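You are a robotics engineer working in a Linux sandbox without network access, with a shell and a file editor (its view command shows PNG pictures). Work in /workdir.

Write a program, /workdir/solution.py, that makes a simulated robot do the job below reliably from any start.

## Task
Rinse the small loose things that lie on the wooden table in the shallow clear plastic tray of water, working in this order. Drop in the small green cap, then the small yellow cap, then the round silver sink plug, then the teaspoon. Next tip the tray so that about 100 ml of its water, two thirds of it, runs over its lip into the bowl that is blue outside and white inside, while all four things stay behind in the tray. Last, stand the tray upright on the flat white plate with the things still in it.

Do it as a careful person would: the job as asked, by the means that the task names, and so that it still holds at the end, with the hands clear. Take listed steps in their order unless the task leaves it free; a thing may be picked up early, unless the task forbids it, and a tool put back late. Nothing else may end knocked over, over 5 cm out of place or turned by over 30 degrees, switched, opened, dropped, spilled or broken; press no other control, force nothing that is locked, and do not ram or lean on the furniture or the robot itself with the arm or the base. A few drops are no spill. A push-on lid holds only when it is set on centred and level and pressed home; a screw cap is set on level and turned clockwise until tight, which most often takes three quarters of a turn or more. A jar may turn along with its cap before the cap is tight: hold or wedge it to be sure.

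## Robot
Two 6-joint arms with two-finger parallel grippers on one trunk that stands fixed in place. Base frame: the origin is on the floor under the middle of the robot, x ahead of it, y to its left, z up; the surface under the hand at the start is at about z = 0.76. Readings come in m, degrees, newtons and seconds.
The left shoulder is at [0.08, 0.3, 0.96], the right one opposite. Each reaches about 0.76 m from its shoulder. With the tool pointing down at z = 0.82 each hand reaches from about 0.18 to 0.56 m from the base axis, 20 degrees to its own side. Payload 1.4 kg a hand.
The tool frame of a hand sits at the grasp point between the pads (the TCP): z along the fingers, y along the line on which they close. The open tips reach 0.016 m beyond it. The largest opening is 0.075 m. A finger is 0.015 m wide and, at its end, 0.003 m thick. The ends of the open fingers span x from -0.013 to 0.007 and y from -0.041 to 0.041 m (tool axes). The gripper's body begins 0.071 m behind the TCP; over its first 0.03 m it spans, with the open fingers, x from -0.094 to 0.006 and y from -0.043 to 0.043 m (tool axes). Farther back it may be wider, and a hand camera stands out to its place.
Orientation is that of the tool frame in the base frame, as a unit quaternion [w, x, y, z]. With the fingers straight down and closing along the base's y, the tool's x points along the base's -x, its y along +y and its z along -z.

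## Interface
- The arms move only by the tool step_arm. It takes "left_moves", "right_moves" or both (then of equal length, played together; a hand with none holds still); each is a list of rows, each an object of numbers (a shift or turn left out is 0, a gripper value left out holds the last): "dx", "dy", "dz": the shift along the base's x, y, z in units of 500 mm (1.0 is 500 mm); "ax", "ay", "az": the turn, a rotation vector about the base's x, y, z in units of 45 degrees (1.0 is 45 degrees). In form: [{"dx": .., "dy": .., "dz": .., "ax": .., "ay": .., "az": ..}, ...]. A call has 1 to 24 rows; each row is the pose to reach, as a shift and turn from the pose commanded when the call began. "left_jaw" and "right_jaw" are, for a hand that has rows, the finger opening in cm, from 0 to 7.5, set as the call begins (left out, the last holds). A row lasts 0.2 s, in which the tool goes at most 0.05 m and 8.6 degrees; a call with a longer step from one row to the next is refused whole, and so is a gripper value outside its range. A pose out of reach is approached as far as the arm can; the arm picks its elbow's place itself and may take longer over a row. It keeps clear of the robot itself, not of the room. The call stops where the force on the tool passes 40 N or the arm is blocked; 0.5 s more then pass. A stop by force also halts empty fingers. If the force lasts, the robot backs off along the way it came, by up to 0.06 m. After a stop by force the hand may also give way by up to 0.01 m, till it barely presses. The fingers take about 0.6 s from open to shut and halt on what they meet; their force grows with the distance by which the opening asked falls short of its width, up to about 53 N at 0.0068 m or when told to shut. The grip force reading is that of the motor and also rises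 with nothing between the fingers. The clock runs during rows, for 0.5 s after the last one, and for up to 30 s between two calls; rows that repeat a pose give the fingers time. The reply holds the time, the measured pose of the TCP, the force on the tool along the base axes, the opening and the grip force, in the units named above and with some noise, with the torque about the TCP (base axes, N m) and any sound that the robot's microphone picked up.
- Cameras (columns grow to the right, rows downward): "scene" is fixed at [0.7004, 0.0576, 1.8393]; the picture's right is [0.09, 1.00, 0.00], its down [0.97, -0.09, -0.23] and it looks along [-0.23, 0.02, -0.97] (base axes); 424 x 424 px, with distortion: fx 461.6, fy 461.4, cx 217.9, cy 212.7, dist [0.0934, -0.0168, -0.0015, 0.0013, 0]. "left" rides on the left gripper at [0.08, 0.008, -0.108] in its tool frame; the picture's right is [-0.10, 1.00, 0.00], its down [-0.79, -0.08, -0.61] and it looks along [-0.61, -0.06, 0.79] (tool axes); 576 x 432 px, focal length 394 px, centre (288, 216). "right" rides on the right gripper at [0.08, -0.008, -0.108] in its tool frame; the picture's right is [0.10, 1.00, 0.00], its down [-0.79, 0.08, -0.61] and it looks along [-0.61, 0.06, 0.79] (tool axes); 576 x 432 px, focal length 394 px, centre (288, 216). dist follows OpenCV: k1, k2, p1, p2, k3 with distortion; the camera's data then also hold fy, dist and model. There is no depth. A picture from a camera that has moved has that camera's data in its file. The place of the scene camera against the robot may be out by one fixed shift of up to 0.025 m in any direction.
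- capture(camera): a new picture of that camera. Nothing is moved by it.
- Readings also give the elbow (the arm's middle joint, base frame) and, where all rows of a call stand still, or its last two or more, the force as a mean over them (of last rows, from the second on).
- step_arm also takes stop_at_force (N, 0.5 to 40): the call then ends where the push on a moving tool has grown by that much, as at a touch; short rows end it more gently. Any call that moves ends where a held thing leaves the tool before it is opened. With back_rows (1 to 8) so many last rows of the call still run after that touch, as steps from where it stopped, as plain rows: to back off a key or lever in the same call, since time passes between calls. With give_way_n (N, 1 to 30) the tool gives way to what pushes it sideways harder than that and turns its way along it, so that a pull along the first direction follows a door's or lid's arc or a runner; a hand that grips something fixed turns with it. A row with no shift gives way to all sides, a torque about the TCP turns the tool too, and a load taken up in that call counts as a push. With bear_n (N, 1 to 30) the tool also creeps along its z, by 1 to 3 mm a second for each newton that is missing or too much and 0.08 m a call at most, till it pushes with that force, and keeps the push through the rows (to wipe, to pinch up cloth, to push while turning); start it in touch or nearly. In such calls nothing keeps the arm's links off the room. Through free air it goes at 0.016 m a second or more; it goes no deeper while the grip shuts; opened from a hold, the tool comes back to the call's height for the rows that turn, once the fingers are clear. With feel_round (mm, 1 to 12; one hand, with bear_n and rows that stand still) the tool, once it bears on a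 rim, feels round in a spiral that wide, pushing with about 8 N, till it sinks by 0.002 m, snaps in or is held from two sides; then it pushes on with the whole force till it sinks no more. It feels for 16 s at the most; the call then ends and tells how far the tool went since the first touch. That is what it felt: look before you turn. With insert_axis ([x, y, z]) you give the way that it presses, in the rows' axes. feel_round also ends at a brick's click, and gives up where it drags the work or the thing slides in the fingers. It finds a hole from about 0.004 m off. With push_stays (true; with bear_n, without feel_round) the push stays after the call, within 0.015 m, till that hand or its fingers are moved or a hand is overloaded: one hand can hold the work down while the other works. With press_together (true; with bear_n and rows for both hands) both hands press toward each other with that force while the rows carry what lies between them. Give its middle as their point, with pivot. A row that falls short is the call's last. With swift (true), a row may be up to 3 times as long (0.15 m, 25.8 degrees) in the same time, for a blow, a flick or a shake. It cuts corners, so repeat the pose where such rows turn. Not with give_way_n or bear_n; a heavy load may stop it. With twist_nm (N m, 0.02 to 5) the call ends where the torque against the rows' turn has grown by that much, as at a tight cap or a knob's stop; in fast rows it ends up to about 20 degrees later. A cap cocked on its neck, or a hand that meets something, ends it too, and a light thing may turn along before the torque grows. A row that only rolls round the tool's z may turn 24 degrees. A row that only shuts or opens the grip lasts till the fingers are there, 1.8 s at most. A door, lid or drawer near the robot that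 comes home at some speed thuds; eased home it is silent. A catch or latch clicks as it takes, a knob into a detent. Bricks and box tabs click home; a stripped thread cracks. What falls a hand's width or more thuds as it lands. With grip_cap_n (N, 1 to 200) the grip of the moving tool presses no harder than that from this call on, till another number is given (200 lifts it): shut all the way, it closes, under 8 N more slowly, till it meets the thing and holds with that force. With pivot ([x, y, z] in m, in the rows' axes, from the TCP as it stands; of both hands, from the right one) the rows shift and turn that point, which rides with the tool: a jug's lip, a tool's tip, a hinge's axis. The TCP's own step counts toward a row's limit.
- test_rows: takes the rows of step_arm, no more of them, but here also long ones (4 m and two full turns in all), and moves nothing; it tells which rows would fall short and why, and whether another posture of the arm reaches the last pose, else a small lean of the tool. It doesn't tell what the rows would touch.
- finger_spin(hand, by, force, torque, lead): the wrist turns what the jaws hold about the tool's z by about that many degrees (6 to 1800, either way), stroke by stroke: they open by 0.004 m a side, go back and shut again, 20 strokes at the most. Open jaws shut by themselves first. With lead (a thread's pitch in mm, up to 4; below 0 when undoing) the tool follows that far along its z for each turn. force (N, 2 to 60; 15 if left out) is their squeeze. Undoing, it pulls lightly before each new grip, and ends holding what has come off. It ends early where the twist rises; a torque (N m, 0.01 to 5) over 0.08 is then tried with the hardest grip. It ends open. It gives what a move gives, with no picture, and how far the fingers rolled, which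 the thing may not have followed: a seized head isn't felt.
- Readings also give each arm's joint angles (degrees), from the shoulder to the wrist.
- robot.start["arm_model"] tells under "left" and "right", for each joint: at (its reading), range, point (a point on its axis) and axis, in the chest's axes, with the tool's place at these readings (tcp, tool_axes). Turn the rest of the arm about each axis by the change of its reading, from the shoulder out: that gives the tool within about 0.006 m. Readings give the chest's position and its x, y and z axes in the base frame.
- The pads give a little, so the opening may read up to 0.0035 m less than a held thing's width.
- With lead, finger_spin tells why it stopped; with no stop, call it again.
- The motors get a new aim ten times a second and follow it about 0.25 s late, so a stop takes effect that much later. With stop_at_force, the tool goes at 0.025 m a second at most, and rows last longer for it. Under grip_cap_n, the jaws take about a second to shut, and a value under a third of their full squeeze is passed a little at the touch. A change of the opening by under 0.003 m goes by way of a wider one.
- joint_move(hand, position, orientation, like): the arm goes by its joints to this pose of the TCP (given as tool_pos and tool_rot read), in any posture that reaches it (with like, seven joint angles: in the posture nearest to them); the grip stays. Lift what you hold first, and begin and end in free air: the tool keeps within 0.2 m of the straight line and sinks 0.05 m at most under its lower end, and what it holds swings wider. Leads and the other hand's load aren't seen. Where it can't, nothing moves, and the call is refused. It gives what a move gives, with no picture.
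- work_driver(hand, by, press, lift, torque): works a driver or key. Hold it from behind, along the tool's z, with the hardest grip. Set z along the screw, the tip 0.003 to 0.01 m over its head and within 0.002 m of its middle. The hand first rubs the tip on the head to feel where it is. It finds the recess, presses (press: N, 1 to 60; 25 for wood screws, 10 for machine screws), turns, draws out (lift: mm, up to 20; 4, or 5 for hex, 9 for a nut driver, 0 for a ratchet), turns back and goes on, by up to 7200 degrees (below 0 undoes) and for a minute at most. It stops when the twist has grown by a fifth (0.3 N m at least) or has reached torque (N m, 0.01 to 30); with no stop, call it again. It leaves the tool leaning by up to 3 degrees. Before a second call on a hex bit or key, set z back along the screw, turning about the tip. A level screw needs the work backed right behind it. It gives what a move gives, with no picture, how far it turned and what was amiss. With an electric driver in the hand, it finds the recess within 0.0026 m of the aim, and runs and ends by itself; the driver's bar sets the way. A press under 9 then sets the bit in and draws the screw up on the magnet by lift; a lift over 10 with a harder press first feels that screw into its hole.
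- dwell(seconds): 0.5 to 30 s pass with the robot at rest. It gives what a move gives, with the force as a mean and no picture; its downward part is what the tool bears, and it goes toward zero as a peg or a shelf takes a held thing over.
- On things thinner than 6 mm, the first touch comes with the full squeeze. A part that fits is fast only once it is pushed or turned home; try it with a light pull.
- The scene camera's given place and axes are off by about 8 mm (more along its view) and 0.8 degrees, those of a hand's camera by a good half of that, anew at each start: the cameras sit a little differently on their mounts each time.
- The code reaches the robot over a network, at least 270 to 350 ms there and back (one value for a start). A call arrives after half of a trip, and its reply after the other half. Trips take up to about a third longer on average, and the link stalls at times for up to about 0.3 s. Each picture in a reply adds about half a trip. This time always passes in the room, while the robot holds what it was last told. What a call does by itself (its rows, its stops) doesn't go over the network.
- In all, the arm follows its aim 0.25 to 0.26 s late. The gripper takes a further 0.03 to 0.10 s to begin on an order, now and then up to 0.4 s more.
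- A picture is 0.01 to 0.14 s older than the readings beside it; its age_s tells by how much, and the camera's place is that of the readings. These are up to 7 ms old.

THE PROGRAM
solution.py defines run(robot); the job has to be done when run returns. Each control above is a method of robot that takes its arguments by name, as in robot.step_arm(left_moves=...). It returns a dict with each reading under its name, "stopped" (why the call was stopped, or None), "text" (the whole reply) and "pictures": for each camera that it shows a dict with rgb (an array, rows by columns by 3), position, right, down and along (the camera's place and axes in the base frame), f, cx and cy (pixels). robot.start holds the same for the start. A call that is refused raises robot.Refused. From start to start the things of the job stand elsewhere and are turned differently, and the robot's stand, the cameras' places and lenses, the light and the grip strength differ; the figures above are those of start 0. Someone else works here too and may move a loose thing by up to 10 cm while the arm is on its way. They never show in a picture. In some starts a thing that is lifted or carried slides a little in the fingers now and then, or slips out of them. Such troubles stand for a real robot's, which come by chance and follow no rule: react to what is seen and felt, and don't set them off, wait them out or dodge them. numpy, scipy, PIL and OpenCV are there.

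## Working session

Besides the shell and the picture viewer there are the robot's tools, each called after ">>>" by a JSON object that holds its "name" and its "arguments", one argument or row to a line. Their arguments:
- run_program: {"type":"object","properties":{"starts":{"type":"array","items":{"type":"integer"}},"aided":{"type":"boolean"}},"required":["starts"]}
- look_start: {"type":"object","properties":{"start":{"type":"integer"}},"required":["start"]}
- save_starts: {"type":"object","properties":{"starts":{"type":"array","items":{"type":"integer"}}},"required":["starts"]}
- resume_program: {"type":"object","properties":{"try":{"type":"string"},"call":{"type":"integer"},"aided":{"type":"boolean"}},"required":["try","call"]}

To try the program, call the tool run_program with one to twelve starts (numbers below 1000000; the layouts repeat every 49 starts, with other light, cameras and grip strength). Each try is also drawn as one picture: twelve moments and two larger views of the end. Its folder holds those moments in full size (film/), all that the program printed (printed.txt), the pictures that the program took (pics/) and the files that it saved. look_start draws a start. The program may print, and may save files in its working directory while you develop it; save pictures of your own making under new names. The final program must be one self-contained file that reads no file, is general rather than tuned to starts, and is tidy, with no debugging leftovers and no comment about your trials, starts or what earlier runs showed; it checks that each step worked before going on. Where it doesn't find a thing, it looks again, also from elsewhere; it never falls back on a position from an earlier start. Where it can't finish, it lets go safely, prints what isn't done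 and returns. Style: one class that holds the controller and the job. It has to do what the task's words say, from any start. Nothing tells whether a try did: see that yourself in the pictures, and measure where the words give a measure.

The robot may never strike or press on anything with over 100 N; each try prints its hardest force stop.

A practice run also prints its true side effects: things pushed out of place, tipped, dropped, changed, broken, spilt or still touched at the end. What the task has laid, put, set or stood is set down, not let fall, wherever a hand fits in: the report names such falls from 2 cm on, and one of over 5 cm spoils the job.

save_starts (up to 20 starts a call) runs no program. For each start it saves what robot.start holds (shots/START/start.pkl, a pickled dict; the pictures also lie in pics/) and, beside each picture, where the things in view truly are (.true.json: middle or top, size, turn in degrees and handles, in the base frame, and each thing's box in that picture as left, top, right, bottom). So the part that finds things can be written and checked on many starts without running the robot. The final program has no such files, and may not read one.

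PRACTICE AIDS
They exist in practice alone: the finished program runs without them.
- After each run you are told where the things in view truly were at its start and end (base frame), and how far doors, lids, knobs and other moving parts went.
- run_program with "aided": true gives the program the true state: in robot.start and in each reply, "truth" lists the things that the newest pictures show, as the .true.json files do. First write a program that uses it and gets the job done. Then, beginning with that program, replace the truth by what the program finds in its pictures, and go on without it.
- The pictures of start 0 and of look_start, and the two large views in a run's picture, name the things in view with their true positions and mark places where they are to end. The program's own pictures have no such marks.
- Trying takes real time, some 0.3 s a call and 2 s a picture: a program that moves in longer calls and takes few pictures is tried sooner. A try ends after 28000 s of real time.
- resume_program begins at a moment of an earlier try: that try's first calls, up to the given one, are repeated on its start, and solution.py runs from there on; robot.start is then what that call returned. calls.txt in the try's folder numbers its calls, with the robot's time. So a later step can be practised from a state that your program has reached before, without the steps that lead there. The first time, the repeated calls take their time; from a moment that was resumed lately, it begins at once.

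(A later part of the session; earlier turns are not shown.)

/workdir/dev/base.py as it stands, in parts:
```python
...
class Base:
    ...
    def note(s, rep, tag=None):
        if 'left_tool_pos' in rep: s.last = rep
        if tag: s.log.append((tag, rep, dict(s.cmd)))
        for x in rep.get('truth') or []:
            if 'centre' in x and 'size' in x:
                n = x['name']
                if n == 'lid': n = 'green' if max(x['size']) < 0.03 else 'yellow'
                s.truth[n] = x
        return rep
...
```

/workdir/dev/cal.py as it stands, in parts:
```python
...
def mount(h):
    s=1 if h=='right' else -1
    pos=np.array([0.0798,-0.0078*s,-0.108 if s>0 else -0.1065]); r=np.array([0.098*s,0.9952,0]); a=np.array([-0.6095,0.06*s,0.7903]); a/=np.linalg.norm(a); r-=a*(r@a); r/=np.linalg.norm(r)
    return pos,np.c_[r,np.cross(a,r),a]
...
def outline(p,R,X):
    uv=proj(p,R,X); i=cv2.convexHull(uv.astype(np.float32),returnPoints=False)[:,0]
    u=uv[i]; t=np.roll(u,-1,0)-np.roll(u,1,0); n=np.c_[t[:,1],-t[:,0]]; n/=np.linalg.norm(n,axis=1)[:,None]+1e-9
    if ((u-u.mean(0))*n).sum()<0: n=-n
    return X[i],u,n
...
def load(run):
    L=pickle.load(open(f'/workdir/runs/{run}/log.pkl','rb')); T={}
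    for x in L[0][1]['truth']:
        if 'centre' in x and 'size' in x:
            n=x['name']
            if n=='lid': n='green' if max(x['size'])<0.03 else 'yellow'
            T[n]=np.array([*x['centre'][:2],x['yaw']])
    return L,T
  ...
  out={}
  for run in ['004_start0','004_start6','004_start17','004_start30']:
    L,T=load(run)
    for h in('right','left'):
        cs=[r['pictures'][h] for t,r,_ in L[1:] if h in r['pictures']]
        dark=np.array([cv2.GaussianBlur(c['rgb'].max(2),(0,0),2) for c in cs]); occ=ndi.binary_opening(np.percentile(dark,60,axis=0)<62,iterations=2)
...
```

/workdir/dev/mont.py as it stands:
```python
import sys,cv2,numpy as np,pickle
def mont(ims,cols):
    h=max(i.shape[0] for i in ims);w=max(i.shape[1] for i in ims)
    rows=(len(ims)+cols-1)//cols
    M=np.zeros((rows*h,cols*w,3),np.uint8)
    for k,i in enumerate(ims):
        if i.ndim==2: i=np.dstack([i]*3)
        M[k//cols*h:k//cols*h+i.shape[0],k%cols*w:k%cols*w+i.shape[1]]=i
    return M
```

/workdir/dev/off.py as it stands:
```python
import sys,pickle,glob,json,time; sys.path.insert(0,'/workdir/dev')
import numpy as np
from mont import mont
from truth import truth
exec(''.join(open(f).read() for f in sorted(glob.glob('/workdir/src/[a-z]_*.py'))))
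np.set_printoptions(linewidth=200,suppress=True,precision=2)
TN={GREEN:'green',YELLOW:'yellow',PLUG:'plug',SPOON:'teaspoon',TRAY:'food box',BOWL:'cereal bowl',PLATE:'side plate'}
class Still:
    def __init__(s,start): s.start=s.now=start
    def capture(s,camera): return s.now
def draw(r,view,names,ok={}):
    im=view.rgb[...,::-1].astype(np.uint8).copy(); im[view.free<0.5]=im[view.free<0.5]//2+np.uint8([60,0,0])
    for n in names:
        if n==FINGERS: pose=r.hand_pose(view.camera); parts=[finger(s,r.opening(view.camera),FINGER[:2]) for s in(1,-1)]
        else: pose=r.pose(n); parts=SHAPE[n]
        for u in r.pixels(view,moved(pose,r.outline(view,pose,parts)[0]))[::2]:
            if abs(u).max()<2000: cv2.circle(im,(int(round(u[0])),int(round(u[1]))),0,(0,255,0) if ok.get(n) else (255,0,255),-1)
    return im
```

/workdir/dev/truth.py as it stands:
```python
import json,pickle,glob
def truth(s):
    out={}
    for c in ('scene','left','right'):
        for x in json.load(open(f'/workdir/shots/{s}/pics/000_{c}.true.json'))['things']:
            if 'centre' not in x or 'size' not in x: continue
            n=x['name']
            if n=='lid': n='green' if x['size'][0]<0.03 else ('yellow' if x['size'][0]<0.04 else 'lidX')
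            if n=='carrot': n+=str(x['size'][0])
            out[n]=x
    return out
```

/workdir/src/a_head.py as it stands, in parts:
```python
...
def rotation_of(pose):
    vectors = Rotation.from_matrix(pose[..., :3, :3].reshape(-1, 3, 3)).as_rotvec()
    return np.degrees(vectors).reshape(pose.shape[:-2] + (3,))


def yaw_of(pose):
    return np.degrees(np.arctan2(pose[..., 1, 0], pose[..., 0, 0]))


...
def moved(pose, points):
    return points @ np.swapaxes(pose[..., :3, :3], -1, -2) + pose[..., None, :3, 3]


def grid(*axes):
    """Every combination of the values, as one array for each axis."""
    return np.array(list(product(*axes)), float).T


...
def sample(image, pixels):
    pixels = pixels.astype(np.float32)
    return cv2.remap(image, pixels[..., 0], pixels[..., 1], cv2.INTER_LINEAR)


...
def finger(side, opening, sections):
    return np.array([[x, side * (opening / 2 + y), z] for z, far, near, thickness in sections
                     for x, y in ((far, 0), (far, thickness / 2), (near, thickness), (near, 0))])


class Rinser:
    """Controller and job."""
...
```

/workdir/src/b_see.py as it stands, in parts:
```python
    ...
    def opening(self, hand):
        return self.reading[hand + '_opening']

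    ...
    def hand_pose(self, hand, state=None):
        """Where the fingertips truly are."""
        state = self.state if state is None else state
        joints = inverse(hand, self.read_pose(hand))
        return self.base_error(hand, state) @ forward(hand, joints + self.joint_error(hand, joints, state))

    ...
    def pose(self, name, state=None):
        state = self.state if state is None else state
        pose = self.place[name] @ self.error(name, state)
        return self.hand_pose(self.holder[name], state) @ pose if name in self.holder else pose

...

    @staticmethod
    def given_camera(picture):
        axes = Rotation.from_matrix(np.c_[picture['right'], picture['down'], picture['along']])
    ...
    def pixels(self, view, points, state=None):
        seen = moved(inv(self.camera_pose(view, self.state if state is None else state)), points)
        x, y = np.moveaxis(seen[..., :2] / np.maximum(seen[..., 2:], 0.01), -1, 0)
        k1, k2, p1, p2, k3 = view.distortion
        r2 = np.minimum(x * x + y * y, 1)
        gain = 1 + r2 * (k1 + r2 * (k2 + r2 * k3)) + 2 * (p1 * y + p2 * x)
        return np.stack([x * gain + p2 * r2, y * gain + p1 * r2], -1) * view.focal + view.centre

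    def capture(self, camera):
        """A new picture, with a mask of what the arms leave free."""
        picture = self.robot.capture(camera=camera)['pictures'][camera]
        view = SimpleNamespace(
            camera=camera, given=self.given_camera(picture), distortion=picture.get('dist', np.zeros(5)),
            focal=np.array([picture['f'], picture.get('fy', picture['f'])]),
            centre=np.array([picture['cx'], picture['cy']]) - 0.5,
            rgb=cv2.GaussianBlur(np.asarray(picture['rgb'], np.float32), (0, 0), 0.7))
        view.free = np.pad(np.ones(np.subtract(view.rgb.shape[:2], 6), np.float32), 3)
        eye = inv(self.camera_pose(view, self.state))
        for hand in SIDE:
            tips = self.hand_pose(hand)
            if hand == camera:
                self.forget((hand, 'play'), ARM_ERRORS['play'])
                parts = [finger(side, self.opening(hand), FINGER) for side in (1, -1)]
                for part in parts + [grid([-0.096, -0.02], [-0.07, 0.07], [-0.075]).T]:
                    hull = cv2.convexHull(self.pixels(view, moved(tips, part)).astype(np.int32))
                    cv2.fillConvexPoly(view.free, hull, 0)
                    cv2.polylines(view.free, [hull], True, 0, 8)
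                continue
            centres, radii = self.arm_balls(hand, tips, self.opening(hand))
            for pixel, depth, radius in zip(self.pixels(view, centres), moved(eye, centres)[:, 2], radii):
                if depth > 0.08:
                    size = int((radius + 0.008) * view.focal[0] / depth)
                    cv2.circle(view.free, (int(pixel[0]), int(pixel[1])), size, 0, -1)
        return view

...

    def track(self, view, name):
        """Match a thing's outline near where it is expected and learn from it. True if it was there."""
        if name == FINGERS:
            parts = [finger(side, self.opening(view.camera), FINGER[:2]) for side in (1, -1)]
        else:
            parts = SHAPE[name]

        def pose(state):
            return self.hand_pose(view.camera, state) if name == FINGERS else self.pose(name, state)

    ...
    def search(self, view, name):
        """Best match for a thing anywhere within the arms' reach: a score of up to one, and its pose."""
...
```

```bash
cd /workdir/dev; python3 - <<'E'
s=open('off.py').read()
s=s.replace("r.outline(view,pose,parts)[0]","r.outline(parts,lambda p:r.pixels(view,moved(pose,p)))[0]")
open('off.py','w').write(s)
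E
cat > t_track.py <<'E'
from off import *
from cal import load
ims=[]
for run in ['004_start0','004_start6','004_start17','004_start30']:
    L,T=load(run); rb=Still(L[0][1]); r=Rinser(rb); first=True; cnt={'left':0,'right':0,'scene':0}
    for t,rep,_ in L[1:]:
        if 'left_tool_pos' in rep: r.reading=rep
        for cam in rep.get('pictures',{}):
            cnt[cam]+=1
            if cnt[cam]>8 or (cam=='scene' and not first): continue
            rb.now=rep; v=r.capture(cam); t0=time.time()
            if first:
                for n in (YELLOW,GREEN,PLATE,BOWL,TRAY,PLUG,SPOON): r.put(n,r.search(v,n)[1],NEWLY_FOUND)
                first=False
            names=list(THINGS) if cam=='scene' else [FINGERS]*(cnt[cam]<3)+list(THINGS)
            p0=r.hand_pose(cam) if cam!='scene' else np.eye(4)
            ok={n:r.track(v,n) for n in names}
            p1=r.hand_pose(cam) if cam!='scene' else np.eye(4)
            print(run[4:],cam[0],' '.join(n[:3] if ok[n] else '---' for n in names[::-1]),(p1-p0)[:3,3]*1000,rotation_of(p1@inv(p0)))
            if run.endswith(sys.argv[1]) and cnt[cam]<7: ims.append(draw(r,v,names,ok)[::-1,::-1])
    for h in SIDE: print(h,[ (r.state[r.slot[h,k]]*([1000]*3+[1]*3 if k in('base','mount') else 1)).round(1).tolist() for k in('joints','mount','base','bend')])
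    E=np.array([r.pose(n)[:2,3]-T[TN[n]][:2] for n in THINGS])*1000; print('pos',(E-E.mean(0)).round(1).tolist(),[round((yaw_of(r.pose(n))-T[TN[n]][2]+90)%180-90,1) for n in(TRAY,SPOON)],time.time()-t0)
cv2.imwrite('m.png',mont(ims[:12],3))
E
python3 t_track.py 17
```

```text
start0 s tea tra pla bow plu gre yel [0. 0. 0.] [0. 0. 0.]
start0 r tea tra pla --- plu gre yel fin [15.84 -0.85 11.31] [-2.07 -5.83  4.34]
start0 r --- tra pla bow --- --- --- fin [ 0.85 -1.86 -6.41] [-1.14  0.73  1.04]
start0 r --- tra pla bow --- gre yel [-2.2   1.06  0.9 ] [ 0.05 -0.15  0.27]
start0 r tea tra pla --- --- gre yel [-0.48 -0.87 -0.08] [-0.3   0.09  0.05]
start0 r --- tra pla --- --- gre yel [ 0.06 -0.81 -0.27] [-0.08  0.09 -0.19]
start0 r --- tra pla bow --- gre yel [0.06 0.07 0.4 ] [ 0.01 -0.18  0.2 ]
start0 r tea tra pla --- plu gre yel [0.12 0.29 0.58] [ 0.15 -0.06 -0.04]
start0 r tea tra pla --- --- gre yel [ 1.5  -1.44  0.09] [-0.13 -0.2  -0.19]
start0 l tea tra --- --- plu gre yel fin [ 1.8   1.77 -7.74] [0.68 3.76 2.98]
start0 l --- tra pla bow --- gre --- fin [-0.5  -2.08  1.19] [-0.62 -0.08 -0.24]
start0 l tea tra pla bow plu gre yel [-0.63 -0.58 -0.91] [-0.14  0.03 -0.3 ]
start0 l tea tra --- --- plu gre yel [ 2.33  2.18 -0.75] [ 0.47  0.1  -0.1 ]
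start0 l --- tra pla bow --- gre yel [ 0.44 -0.5   0.44] [-0.1  -0.03 -0.26]
start0 l tea --- --- --- plu gre yel [ 1.04  1.97 -0.06] [0.18 0.02 0.16]
start0 l tea tra pla bow --- gre yel [-0.17 -0.67  0.1 ] [-0.03  0.05 -0.09]
start0 l tea tra --- bow plu gre yel [ 0.43 -0.02  0.77] [ 0.05 -0.15 -0.05]
left [[0.4, 0.5, 0.4, 3.3, -0.3, -1.9], [-0.6, 2.8, -2.6, -0.2, 0.2, 0.0], [16.1, -4.5, 0.1, 0.3, -0.6, 0.0], [0.0, 0.3, -0.1, -0.0, 0.2, -0.2]]
right [[-0.1, -0.1, 0.6, -4.0, -0.2, -5.5], [4.0, -1.6, -1.2, 0.3, -0.3, 0.2], [-10.6, 2.8, 1.8, -0.2, -0.8, 0.0], [0.0, 0.7, -0.0, -0.1, -0.1, -0.0]]
pos [[0.4, -0.7], [0.2, -0.2], [1.3, 0.3], [-1.0, -1.2], [-1.4, -0.1], [-0.7, -0.8], [1.1, 2.6]] [np.float64(-0.1), np.float64(0.8)] 0.08820796012878418
start6 s tea tra pla bow plu gre yel [0. 0. 0.] [0. 0. 0.]
start6 r tea tra pla --- --- gre yel fin [-5.51  8.72  3.82] [-0.91 -1.92  1.22]
start6 r tea tra pla bow --- gre yel fin [-0.3  -0.13 -1.39] [-0.57  0.35  0.18]
start6 r tea tra pla --- --- gre yel [-1.08  0.8   0.39] [0.3  0.24 0.37]
start6 r tea tra pla --- plu gre yel [ 0.15  0.37 -0.3 ] [ 0.12 -0.05 -0.12]
start6 r --- tra pla bow --- gre yel [ 0.52 -0.44  0.35] [-0.14 -0.17 -0.03]
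start6 r --- tra pla bow plu gre yel [-0.55  0.37  0.22] [-0.05 -0.03  0.25]
start6 r tea tra pla --- plu gre yel [-0.26  0.09  0.17] [ 0.03 -0.05  0.13]
start6 r --- tra pla --- plu gre yel [-0.03 -0.63 -0.05] [-0.08 -0.   -0.06]
start6 l tea tra pla bow plu gre yel fin [-8.85  6.16  7.86] [-0.91 -2.85  2.19]
start6 l tea tra --- --- plu gre yel fin [-0.08 -0.13 -0.69] [ 0.45 -0.02  0.22]
start6 l tea tra --- --- plu gre yel [ 2.42  1.9  -1.03] [-0.04  0.1  -0.24]
start6 l tea tra --- --- plu gre yel [-0.15 -0.18  0.39] [ 0.02 -0.05 -0.15]
start6 l tea tra --- --- plu gre yel [-0.53 -2.19  0.14] [-0.32  0.07 -0.39]
start6 l tea tra --- --- plu gre yel [-0.54 -0.34  0.07] [ 0.   -0.05 -0.39]
start6 l tea tra pla bow --- gre yel [0.45 0.11 0.65] [-0.06 -0.26 -0.07]
start6 l tea tra pla bow --- gre --- [-0.41 -1.26 -0.92] [-0.29  0.18 -0.01]
left [[0.5, 0.2, -0.3, -1.9, -0.1, -1.5], [2.0, 3.1, 2.0, -0.6, 0.1, 0.4], [-15.3, 2.5, -1.2, 0.0, -0.7, 0.0], [0.0, 0.3, -0.1, -0.0, -0.4, -0.2]]
right [[0.1, 0.1, -0.1, -0.8, 0.3, -1.2], [-2.9, 3.9, 2.7, -0.2, -0.3, -0.3], [-6.0, 8.1, -1.4, -0.2, -0.5, 0.0], [0.0, 0.2, -0.0, -0.1, 0.2, -0.1]]
pos [[0.6, -0.3], [0.1, -0.1], [0.7, 0.5], [-0.2, -1.5], [-0.6, -0.4], [-0.5, -0.6], [-0.1, 2.5]] [np.float64(-0.4), np.float64(1.8)] 0.09666085243225098
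start17 s tea tra pla bow plu gre yel [0. 0. 0.] [0. 0. 0.]
start17 r tea tra pla --- plu gre yel --- [-15.5    9.74   1.22] [ 3.45 -0.09 -1.54]
start17 r tea tra pla --- plu gre yel --- [ 4.65 -2.1  -0.32] [-0.21 -0.18 -0.01]
start17 r tea tra pla bow --- gre yel [-1.16  1.44 -2.58] [-0.13  0.22 -0.02]
start17 r tea tra pla bow plu gre yel [-0.43  0.44  1.25] [ 0.05 -0.2   0.32]
start17 r tea tra pla --- plu gre yel [0.41 0.61 0.48] [ 0.12 -0.19  0.07]
start17 r --- tra pla --- --- gre yel [-0.36 -0.5  -2.14] [-0.21  0.37  0.11]
start17 r tea tra pla --- plu gre yel [-0.24  0.54 -0.88] [-0.13  0.09  0.23]
start17 r tea tra pla --- plu gre yel [-0.   -0.69 -0.07] [ 0.    0.13 -0.25]
start17 l tea tra pla bow plu gre yel fin [-10.83   1.99   0.58] [-0.44  0.01 -1.02]
start17 l tea tra --- --- plu --- yel fin [1.73 3.62 0.58] [ 0.42  0.55 -0.08]
start17 l tea tra --- --- plu gre yel [ 0.65 -1.98 -2.63] [-0.24  0.21 -0.48]
start17 l tea tra pla bow --- gre yel [ 2.02 -1.58 -0.81] [-0.21 -0.21 -0.33]
start17 l tea tra pla --- plu gre yel [ 0.1   0.26 -0.12] [0.07 0.11 0.01]
start17 l tea tra --- --- plu gre yel [0.59 0.2  0.67] [ 0.01 -0.18  0.09]
start17 l tea tra pla --- --- gre yel [-0.49 -0.86  0.56] [-0.25  0.04 -0.31]
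start17 l tea tra pla --- plu gre yel [ 0.2  -1.25 -0.2 ] [-0.34  0.05 -0.08]
left [[0.6, -0.1, -0.1, 1.3, 1.7, 1.5], [1.5, 3.2, 3.3, -0.7, 0.3, 0.1], [-6.3, 4.3, 0.1, 0.1, -0.0, 0.0], [0.0, 0.7, -0.2, -0.2, -0.1, -0.2]]
right [[-0.8, 0.4, 0.1, -0.4, -3.3, 2.0], [7.3, 0.5, 2.7, -0.3, 0.1, -0.2], [-9.9, -0.2, -0.4, -0.4, -0.8, 0.0], [0.0, 0.4, -0.0, -0.1, -0.0, -0.1]]
pos [[0.4, -0.1], [0.2, 0.0], [0.6, 0.1], [0.5, -0.1], [-0.5, 0.0], [-0.2, 0.0], [-0.9, 0.0]] [np.float64(-0.0), np.float64(0.8)] 0.11667466163635254
start30 s tea tra pla bow plu gre yel [0. 0. 0.] [0. 0. 0.]
start30 r tea --- --- bow --- gre yel --- [-3.8  -0.1  25.46] [-0.8   0.83 -2.12]
start30 r tea --- --- --- --- gre yel --- [  2.76  11.77 -12.14] [ 1.9  -0.83 -0.74]
start30 r tea --- --- --- --- gre yel [-10.13   2.4   -5.44] [ 1.07  0.88 -0.82]
start30 r tea --- --- --- --- gre yel [ 1.35 -0.92  0.66] [ 0.03  0.35 -0.06]
start30 r tea --- --- --- --- gre yel [-3.2  -1.53 -4.1 ] [ 0.06  0.19 -1.01]
start30 r tea --- --- --- --- gre yel [-1.93 -0.4  -2.11] [ 0.29 -0.22 -0.33]
start30 r tea --- --- --- --- gre yel [0.89 0.01 1.34] [ 0.41 -0.05 -0.44]
start30 r tea --- --- --- --- gre yel [ 0.24  0.34 -0.04] [ 0.22  0.21 -0.17]
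start30 l --- tra pla bow --- gre --- --- [2.43 9.19 5.99] [ 0.37 -0.14 -1.71]
start30 l tea tra pla --- --- gre yel --- [-3.66 -2.06 -0.41] [0.82 1.   1.05]
start30 l tea tra pla bow plu gre yel [ 0.37 -0.35 -0.98] [ 0.22 -0.31 -0.08]
start30 l tea tra pla bow --- gre yel [ 0.78 -0.14 -3.29] [-0.16 -0.06 -0.2 ]
start30 l tea tra --- bow plu --- yel [ 1.33 -0.48 -2.31] [-0.13  0.31 -0.03]
start30 l tea tra pla bow plu gre yel [0.72 0.08 0.18] [ 0.13 -0.17 -0.03]
start30 l tea tra --- --- plu gre yel [ 1.03 -0.43 -0.47] [ 0.19 -0.03  0.32]
start30 l tea tra --- bow plu gre yel [-0.4  -0.69  0.03] [ 0.11 -0.01 -0.38]
left [[-0.2, 0.3, 0.5, 0.1, -0.0, 0.6], [1.7, -1.7, -9.1, -0.6, 0.4, 0.3], [5.4, 3.8, 3.5, 0.1, -0.2, 0.0], [0.0, 0.2, -0.0, -0.1, -0.1, -0.0]]
right [[0.1, -0.6, 0.6, -1.1, -1.3, 4.5], [-4.6, -1.3, 5.4, 0.4, 0.3, 0.9], [-5.9, 1.2, 10.5, -0.8, -0.9, 0.0], [0.0, 0.1, -0.0, 0.0, -0.4, 0.6]]
pos [[0.2, -0.6], [-1.7, 1.1], [-0.2, 1.5], [1.7, -1.3], [-0.2, -0.9], [-0.6, -0.1], [0.8, 0.3]] [np.float64(0.2), np.float64(0.9)] 0.11344122886657715
```

View /workdir/dev/m.png

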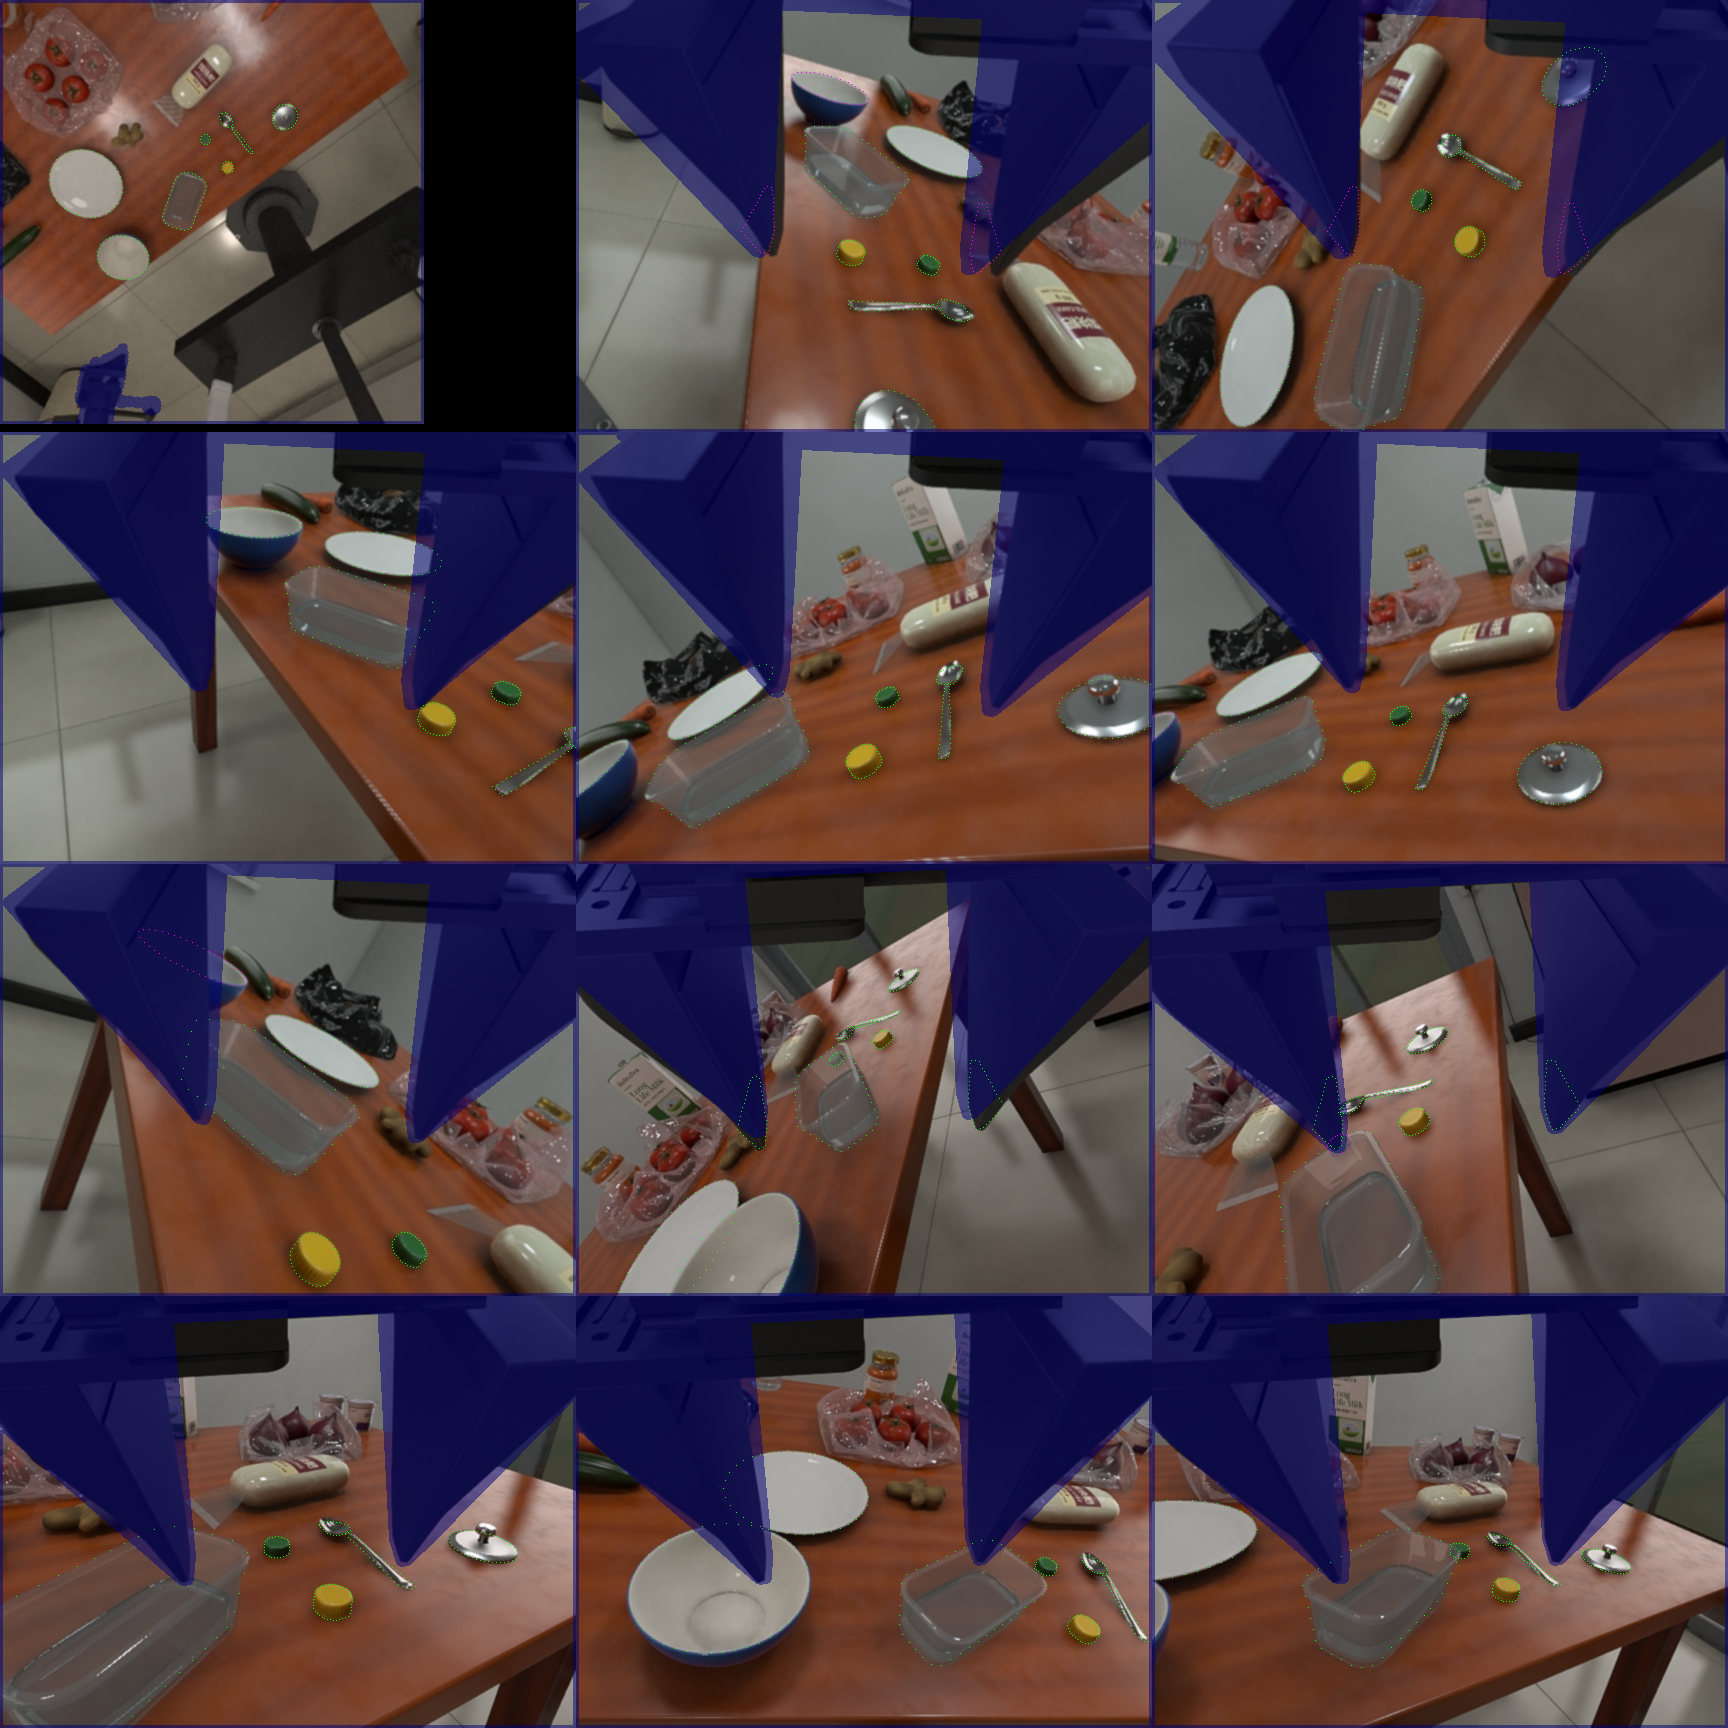

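```bash
cd /workdir/src && python3 - <<'E'
s=open('b_see.py').read()
a=s.index('    def track('); b=s.index('    @staticmethod\n    def evidence')
s=s[:a]+'''    def expect(self, view, name, state):
        """A thing's outline in pixels, its normals, and how each pixel moves with the state."""
        states = state + 1e-4 * np.eye(len(state) + 1, len(state), -1)
        if name == FINGERS:
            poses = self.hand_pose(view.camera, states)
            parts = [finger(side, self.opening(view.camera), FINGER[:2]) for side in (1, -1)]
        else:
            poses, parts = self.pose(name, states), SHAPE[name]
        points, normals = self.outline(parts, lambda part: self.pixels(view, moved(poses[0], part), state))
        if name == FINGERS:
            true_edge = points[:, 2] > FINGER[1, 0] + 1e-4
            points, normals = points[true_edge], normals[true_edge]
        pixels = self.pixels(view, moved(poses, points), states)
        return pixels[0], normals, np.moveaxis(pixels[1:] - pixels[0], 0, -1) / 1e-4

    def track(self, view, name):
        """Match a thing's outline near where it is expected, and learn from it.

        Gives the share of the visible outline that matched: 0 if it isn't there, None if it is out of sight.
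        """
        def edge(at, step):
            change = sample(view.rgb, at - step) - sample(view.rgb, at + step)
            return (change @ np.float32(COLOUR[name]).T).max(-1)

        free = np.ones_like(view.free) if name == FINGERS else view.free
        pixels, normals, slopes = self.expect(view, name, self.state)
        sizes, axes = np.linalg.eigh(self.spread)
        root = axes * np.sqrt(np.maximum(sizes, 0))
        modes = root @ np.linalg.svd(slopes.reshape(-1, len(root)) @ root, full_matrices=False)[2][:6].T
        doubt = norm(slopes @ modes) / np.sqrt(len(pixels))
        least = np.interp(doubt, [6, 15], [0.25, 0.55])
        if sample(free, pixels[None]).mean() < least + 0.1:
            return None

        # Try many states within the uncertainty, closing in on the one whose outline fits best.
        draws, best = np.random.default_rng(0).standard_normal((3000, 6)), np.zeros(6)
        for scale, count in ((1.5, 3000), (0.5, 800), (0.17, 400), (0.06, 200)):
            trials = best + scale * draws[:count]
            at = pixels + np.moveaxis(slopes @ modes @ trials.T, -1, 0)
            strength = np.clip(edge(at, normals * np.clip(0.15 * scale * doubt, 1.5, 4)) / 25, -0.5, 1)
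            shown = sample(free, at)
            scores = (strength * shown).sum(1) / np.maximum(shown.sum(1), 1.6 * least * len(pixels))
            best = trials[(scores - 0.005 * (trials ** 2).sum(1)).argmax()]

        # Then pull each point to the edge next to it, in ever narrower bands.
        state = self.state + modes @ best
        for band in (4, 3, 2, 2):
            pixels, normals, slopes = self.expect(view, name, state)
            steps = np.arange(-band, band + 0.1, 0.125)
            across = pixels[:, None] + normals[:, None] * steps[:, None]
            strength = edge(across, normals[:, None])
            gaps = steps[strength.argmax(1)]
            shown = sample(free, across).min(1) > 0.99
            found = shown & (strength.max(1) > 8) & (abs(gaps) < band)
            if found.sum() < max((least + 0.2) * shown.sum(), least * len(pixels)):
                return 0.0
            gaps, normals = gaps[found], normals[found]
            rows = np.einsum('ni,nij->nj', normals, slopes[found])
            noise = np.diag(0.5 + band / 4 + 8 * (gaps / band) ** 2) + 0.12 + 0.08 * normals @ normals.T
            weights = inv(rows @ self.spread @ rows.T + noise * (4 if name in (SPOON, TRAY) else 1))
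            pull = rows.T @ weights @ (gaps + rows @ (state - self.state))
            state = self.state + self.spread @ pull
        if pull @ self.spread @ pull > 25:
            return 0.0
        spread = self.spread - self.spread @ rows.T @ weights @ rows @ self.spread
        self.state, self.spread = state, (spread + spread.T) / 2
        return found.sum() / shown.sum()

    def observe(self, view, names):
        """Track things in one view, dropping a match that spoils the others. Gives each one's result."""
        before, tries = (self.state, self.spread), []
        for left_out in (None, *names):
            if left_out and not tries[0][0][left_out]:
                continue
            self.state, self.spread = before
            matches = {name: None if name == left_out else self.track(view, name) for name in names}
            matches = {name: match or self.track(view, name) for name, match in matches.items()}
            tries.append((matches, self.state, self.spread))
            if 0 not in matches.values():
                break
        matches, self.state, self.spread = max(tries, key=lambda attempt: sum(filter(None, attempt[0].values())))
        return matches

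'''+s[b:]
s=s.replace('''                parts = [finger(side, self.opening(hand), FINGER) for side in (1, -1)]
                for part in parts + [grid([-0.096, -0.02], [-0.07, 0.07], [-0.075]).T]:''','''                parts = [finger(side, self.opening(hand), FINGER[i:i + 2]) for side in (1, -1) for i in range(4)]
                for part in parts + [grid([-0.096, 0.005], [-0.06, 0.06], [-0.082]).T]:''')
open('b_see.py','w').write(s)
E
cd ../dev; sed -i 's/ok={n:r.track(v,n) for n in names}/ok=r.observe(v,names)/; s/n\[:3\] if ok\[n\] else .---./n[:2]+"%d"%min(9,ok[n]*10) if ok[n] else "XXX" if ok[n]==0 else "---"/' t_track.py; python3 t_track.py 30 | tail -42
cat > t_fing.py <<'E'
from off import *
M={h:[] for h in SIDE}; G={h:[] for h in SIDE}; ims=[]
for s in [*range(40),*range(49,89)]:
    d=pickle.load(open(f'../shots/{s}/start.pkl','rb')); r=Rinser(Still(d))
    for h in SIDE:
        v=r.capture(h); m=r.track(v,FINGERS)
        if not m or m<0.8: print(s,h,m); 
        if m: M[h].append(r.state[r.slot[h,'mount']]*[1000,1000,1000,1,1,1])
        if s<3 or not m:
            im=cv2.resize(np.uint8(255*(v.rgb[130:230,140:440,::-1]/255)**.7),None,fx=3,fy=3,interpolation=cv2.INTER_CUBIC)
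            for u in r.expect(v,FINGERS,r.state)[0]: cv2.circle(im,tuple(np.round((u-[140,130])*3+1).astype(int)),0,(0,255,0),-1)
            ims.append(im)
for h in SIDE: print(h,len(M[h]),np.mean(M[h],0),np.std(M[h],0),'tool frame',r.mount[h][:3,:3]@np.mean(M[h],0)[:3])
cv2.imwrite('m.png',mont(ims[:8],2))
E
python3 t_fing.py
```

```text
right [[0.1, 0.0, 0.1, -1.0, 0.3, -1.1], [-3.1, 3.3, 3.8, -0.1, -0.2, -0.5], [-5.9, 7.4, -0.5, -0.2, -0.6, 0.0], [0.0, 0.3, -0.0, -0.1, 0.0, -0.1]]
pos [[0.6, -0.6], [0.2, -0.1], [1.2, 0.3], [-0.7, -1.5], [-1.0, -0.2], [-0.6, -0.7], [0.2, 2.8]] [np.float64(-0.3), np.float64(2.0)] 0.290968656539917
start17 s te9 tr9 pl9 bo9 pl9 gr9 ye9 [0. 0. 0.] [0. 0. 0.]
start17 r te8 tr8 pl9 bo5 pl9 gr9 ye9 fi7 [-14.27   7.65   5.45] [ 3.42  0.13 -1.97]
start17 r te8 tr9 pl9 --- pl7 gr9 ye9 fi7 [ 0.87  0.86 -2.03] [ 0.17 -0.15  0.07]
start17 r te9 tr9 pl9 bo9 --- gr9 ye9 [ 0.05 -0.25 -1.22] [-0.24  0.34  0.29]
start17 r te8 tr7 pl9 bo9 pl8 gr9 ye9 [-1.17  0.43  0.15] [ 0.06 -0.09  0.4 ]
start17 r te8 tr9 pl9 --- pl9 gr9 ye9 [0.14 0.56 0.28] [ 0.13 -0.15  0.15]
start17 r --- tr8 pl9 --- --- gr9 ye9 [-1.14  0.31 -2.43] [-0.1   0.38  0.04]
start17 r te8 tr9 pl9 --- pl9 gr9 ye9 [-0.69  0.68 -0.84] [-0.04  0.12  0.27]
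start17 r te7 tr9 pl9 --- pl9 gr9 ye9 [ 0.07 -0.29 -0.12] [ 0.05  0.11 -0.19]
start17 l te6 tr8 pl6 XXX pl9 gr9 ye9 fi7 [-10.4    1.16   2.68] [-0.38  0.07 -0.92]
start17 l te8 tr8 --- --- pl9 XXX ye9 fi7 [ 1.11  4.23 -0.73] [ 0.31  0.58 -0.12]
start17 l te6 tr9 --- --- pl9 gr9 ye9 [ 0.88 -0.91 -3.49] [-0.05  0.11 -0.29]
start17 l te7 tr8 pl9 bo9 --- gr9 ye9 [ 0.57 -0.85 -0.38] [-0.14 -0.22 -0.25]
start17 l te7 tr7 pl9 --- pl9 gr9 ye9 [-0.22  0.55 -0.51] [0.15 0.11 0.09]
start17 l te8 tr9 --- --- pl9 gr9 ye9 [0.13 0.63 0.17] [ 0.1  -0.1  -0.02]
start17 l te7 tr8 pl9 --- --- gr9 ye9 [-0.83 -0.81  0.  ] [-0.24  0.11 -0.26]
start17 l te7 tr9 pl9 --- pl9 gr9 ye9 [-0.1  -1.17 -0.38] [-0.26  0.05 -0.01]
left [[0.7, 0.1, -0.0, 0.8, 1.6, 1.5], [2.1, 2.7, 3.8, -0.7, 0.1, 0.1], [-6.9, 4.0, 1.7, 0.1, -0.1, 0.0], [0.0, 0.5, 0.0, -0.1, -0.1, -0.2]]
right [[-0.8, 0.3, 0.3, -0.5, -3.3, 2.3], [6.6, -0.6, 6.1, -0.3, 0.3, -0.5], [-10.0, -0.6, 1.2, -0.3, -0.7, 0.0], [0.0, 0.3, -0.0, -0.1, 0.1, -0.1]]
pos [[0.5, -0.2], [0.2, 0.1], [0.7, 0.6], [0.2, -0.3], [-0.4, -0.1], [-0.2, -0.4], [-1.1, 0.2]] [np.float64(0.0), np.float64(0.8)] 0.31453895568847656
start30 s te9 tr9 pl9 bo8 pl9 gr9 ye9 [0. 0. 0.] [0. 0. 0.]
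start30 r te6 tr8 pl9 XXX --- gr9 ye9 fi9 [-0.83  5.85  6.15] [ 3.4  -0.96 -5.32]
start30 r te8 tr9 pl9 bo6 --- gr9 ye9 fi9 [ 2.03  1.24 -3.52] [ 0.15  0.35 -0.04]
start30 r te7 tr6 pl9 --- --- gr9 ye9 [ 0.48 -1.98 -1.52] [0.01 0.53 0.36]
start30 r te7 tr8 pl9 --- --- gr9 ye9 [-1.41  0.26  0.56] [0.21 0.1  0.3 ]
start30 r te7 tr8 pl9 bo9 --- gr9 ye9 [0.36 0.29 0.78] [ 0.07  0.04 -0.1 ]
start30 r te7 tr9 pl9 --- --- gr9 ye9 [-0.07  0.45  0.2 ] [-0.02 -0.04  0.24]
start30 r te8 tr7 pl9 --- pl9 gr9 ye9 [-0.29  0.44  0.32] [-0.   -0.1   0.16]
start30 r te8 tr8 pl9 --- --- gr9 ye9 [ 0.51 -0.94  0.33] [-0.05 -0.06 -0.23]
start30 l te8 tr9 pl9 bo9 --- gr9 --- fi8 [ 0.45  5.46 -1.6 ] [ 0.39 -0.08  0.05]
start30 l te7 tr9 pl9 --- --- gr9 ye9 fi8 [ 1.48  1.9  -0.57] [ 0.54  0.36 -0.11]
start30 l te7 tr9 pl9 bo9 pl9 gr9 ye9 [ 0.41 -0.23  0.88] [-0.17 -0.16 -0.23]
start30 l te6 tr9 pl7 bo9 --- gr5 ye9 [-0.28 -0.34  0.36] [-0.05 -0.03 -0.11]
start30 l te8 tr7 --- bo8 pl8 XXX ye9 [-0.55 -0.01 -0.52] [-0.02  0.22 -0.12]
start30 l te8 tr9 pl8 bo7 pl9 gr6 ye9 [0.63 0.29 0.19] [ 0.1  -0.16 -0.05]
start30 l te7 tr8 --- --- pl9 gr8 ye7 [1.69 0.87 0.94] [ 0.09 -0.33  0.02]
start30 l te8 tr8 --- bo9 pl8 gr5 ye9 [-1.18 -0.33  0.6 ] [ 0.03  0.02 -0.23]
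left [[0.2, 0.1, 0.6, 0.0, -0.1, 0.5], [2.6, -1.4, -9.0, -0.6, 0.2, 0.4], [2.4, 3.4, 1.0, 0.1, -0.4, 0.0], [0.0, 0.3, 0.0, -0.2, -0.0, -0.0]]
right [[-0.5, -0.4, -0.1, -1.5, -2.3, 5.3], [3.7, -0.0, -10.2, -0.0, -0.4, 0.4], [-2.8, -0.0, -0.3, -0.1, -0.1, 0.0], [0.0, 0.3, -0.0, -0.1, -0.1, -0.2]]
pos [[0.9, 0.1], [0.5, 0.4], [2.3, 0.9], [-1.3, -1.0], [-0.9, 0.7], [-0.6, -0.2], [-1.0, -1.0]] [np.float64(0.4), np.float64(0.7)] 0.22329187393188477
2 left 0.0
3 left 0.0
6 left 0.7821782178217822
8 left 0.0
8 right 0.0
9 left 0.7745098039215687
11 left 0.7549019607843137
14 left 0.0
15 left 0.7821782178217822
17 left 0.0
19 left 0.79
19 right 0.7821782178217822
21 left 0.7961165048543689
24 left 0.0
25 left 0.0
26 left 0.0
27 left 0.0
29 right 0.7766990291262136
36 left 0.0
37 right 0.7941176470588235
38 left 0.7843137254901961
50 left 0.7549019607843137
51 left 0.0
52 left 0.78
53 left 0.78
55 left 0.79
57 left 0.0
60 left 0.7722772277227723
62 left 0.7524752475247525
63 left 0.0
63 right 0.7647058823529411
64 left 0.7524752475247525
66 left 0.7647058823529411
70 left 0.0
72 left 0.7920792079207921
73 left 0.7524752475247525
74 left 0.0
75 left 0.0
76 left 0.79
78 right 0.7843137254901961
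83 left 0.7669902912621359
85 left 0.0
85 right 0.7941176470588235
87 left 0.0
left 62 [ 0.09 -0.53 -1.88 -0.38 -0.04 -0.01] [2.87 3.   5.51 0.12 0.1  0.26] tool frame [ 1.56  0.24 -1.16]
right 79 [-0.13 -1.49  0.81 -0.37  0.03 -0.04] [2.75 2.87 5.9  0.11 0.09 0.2 ] tool frame [ 0.66 -0.2   1.55]
```

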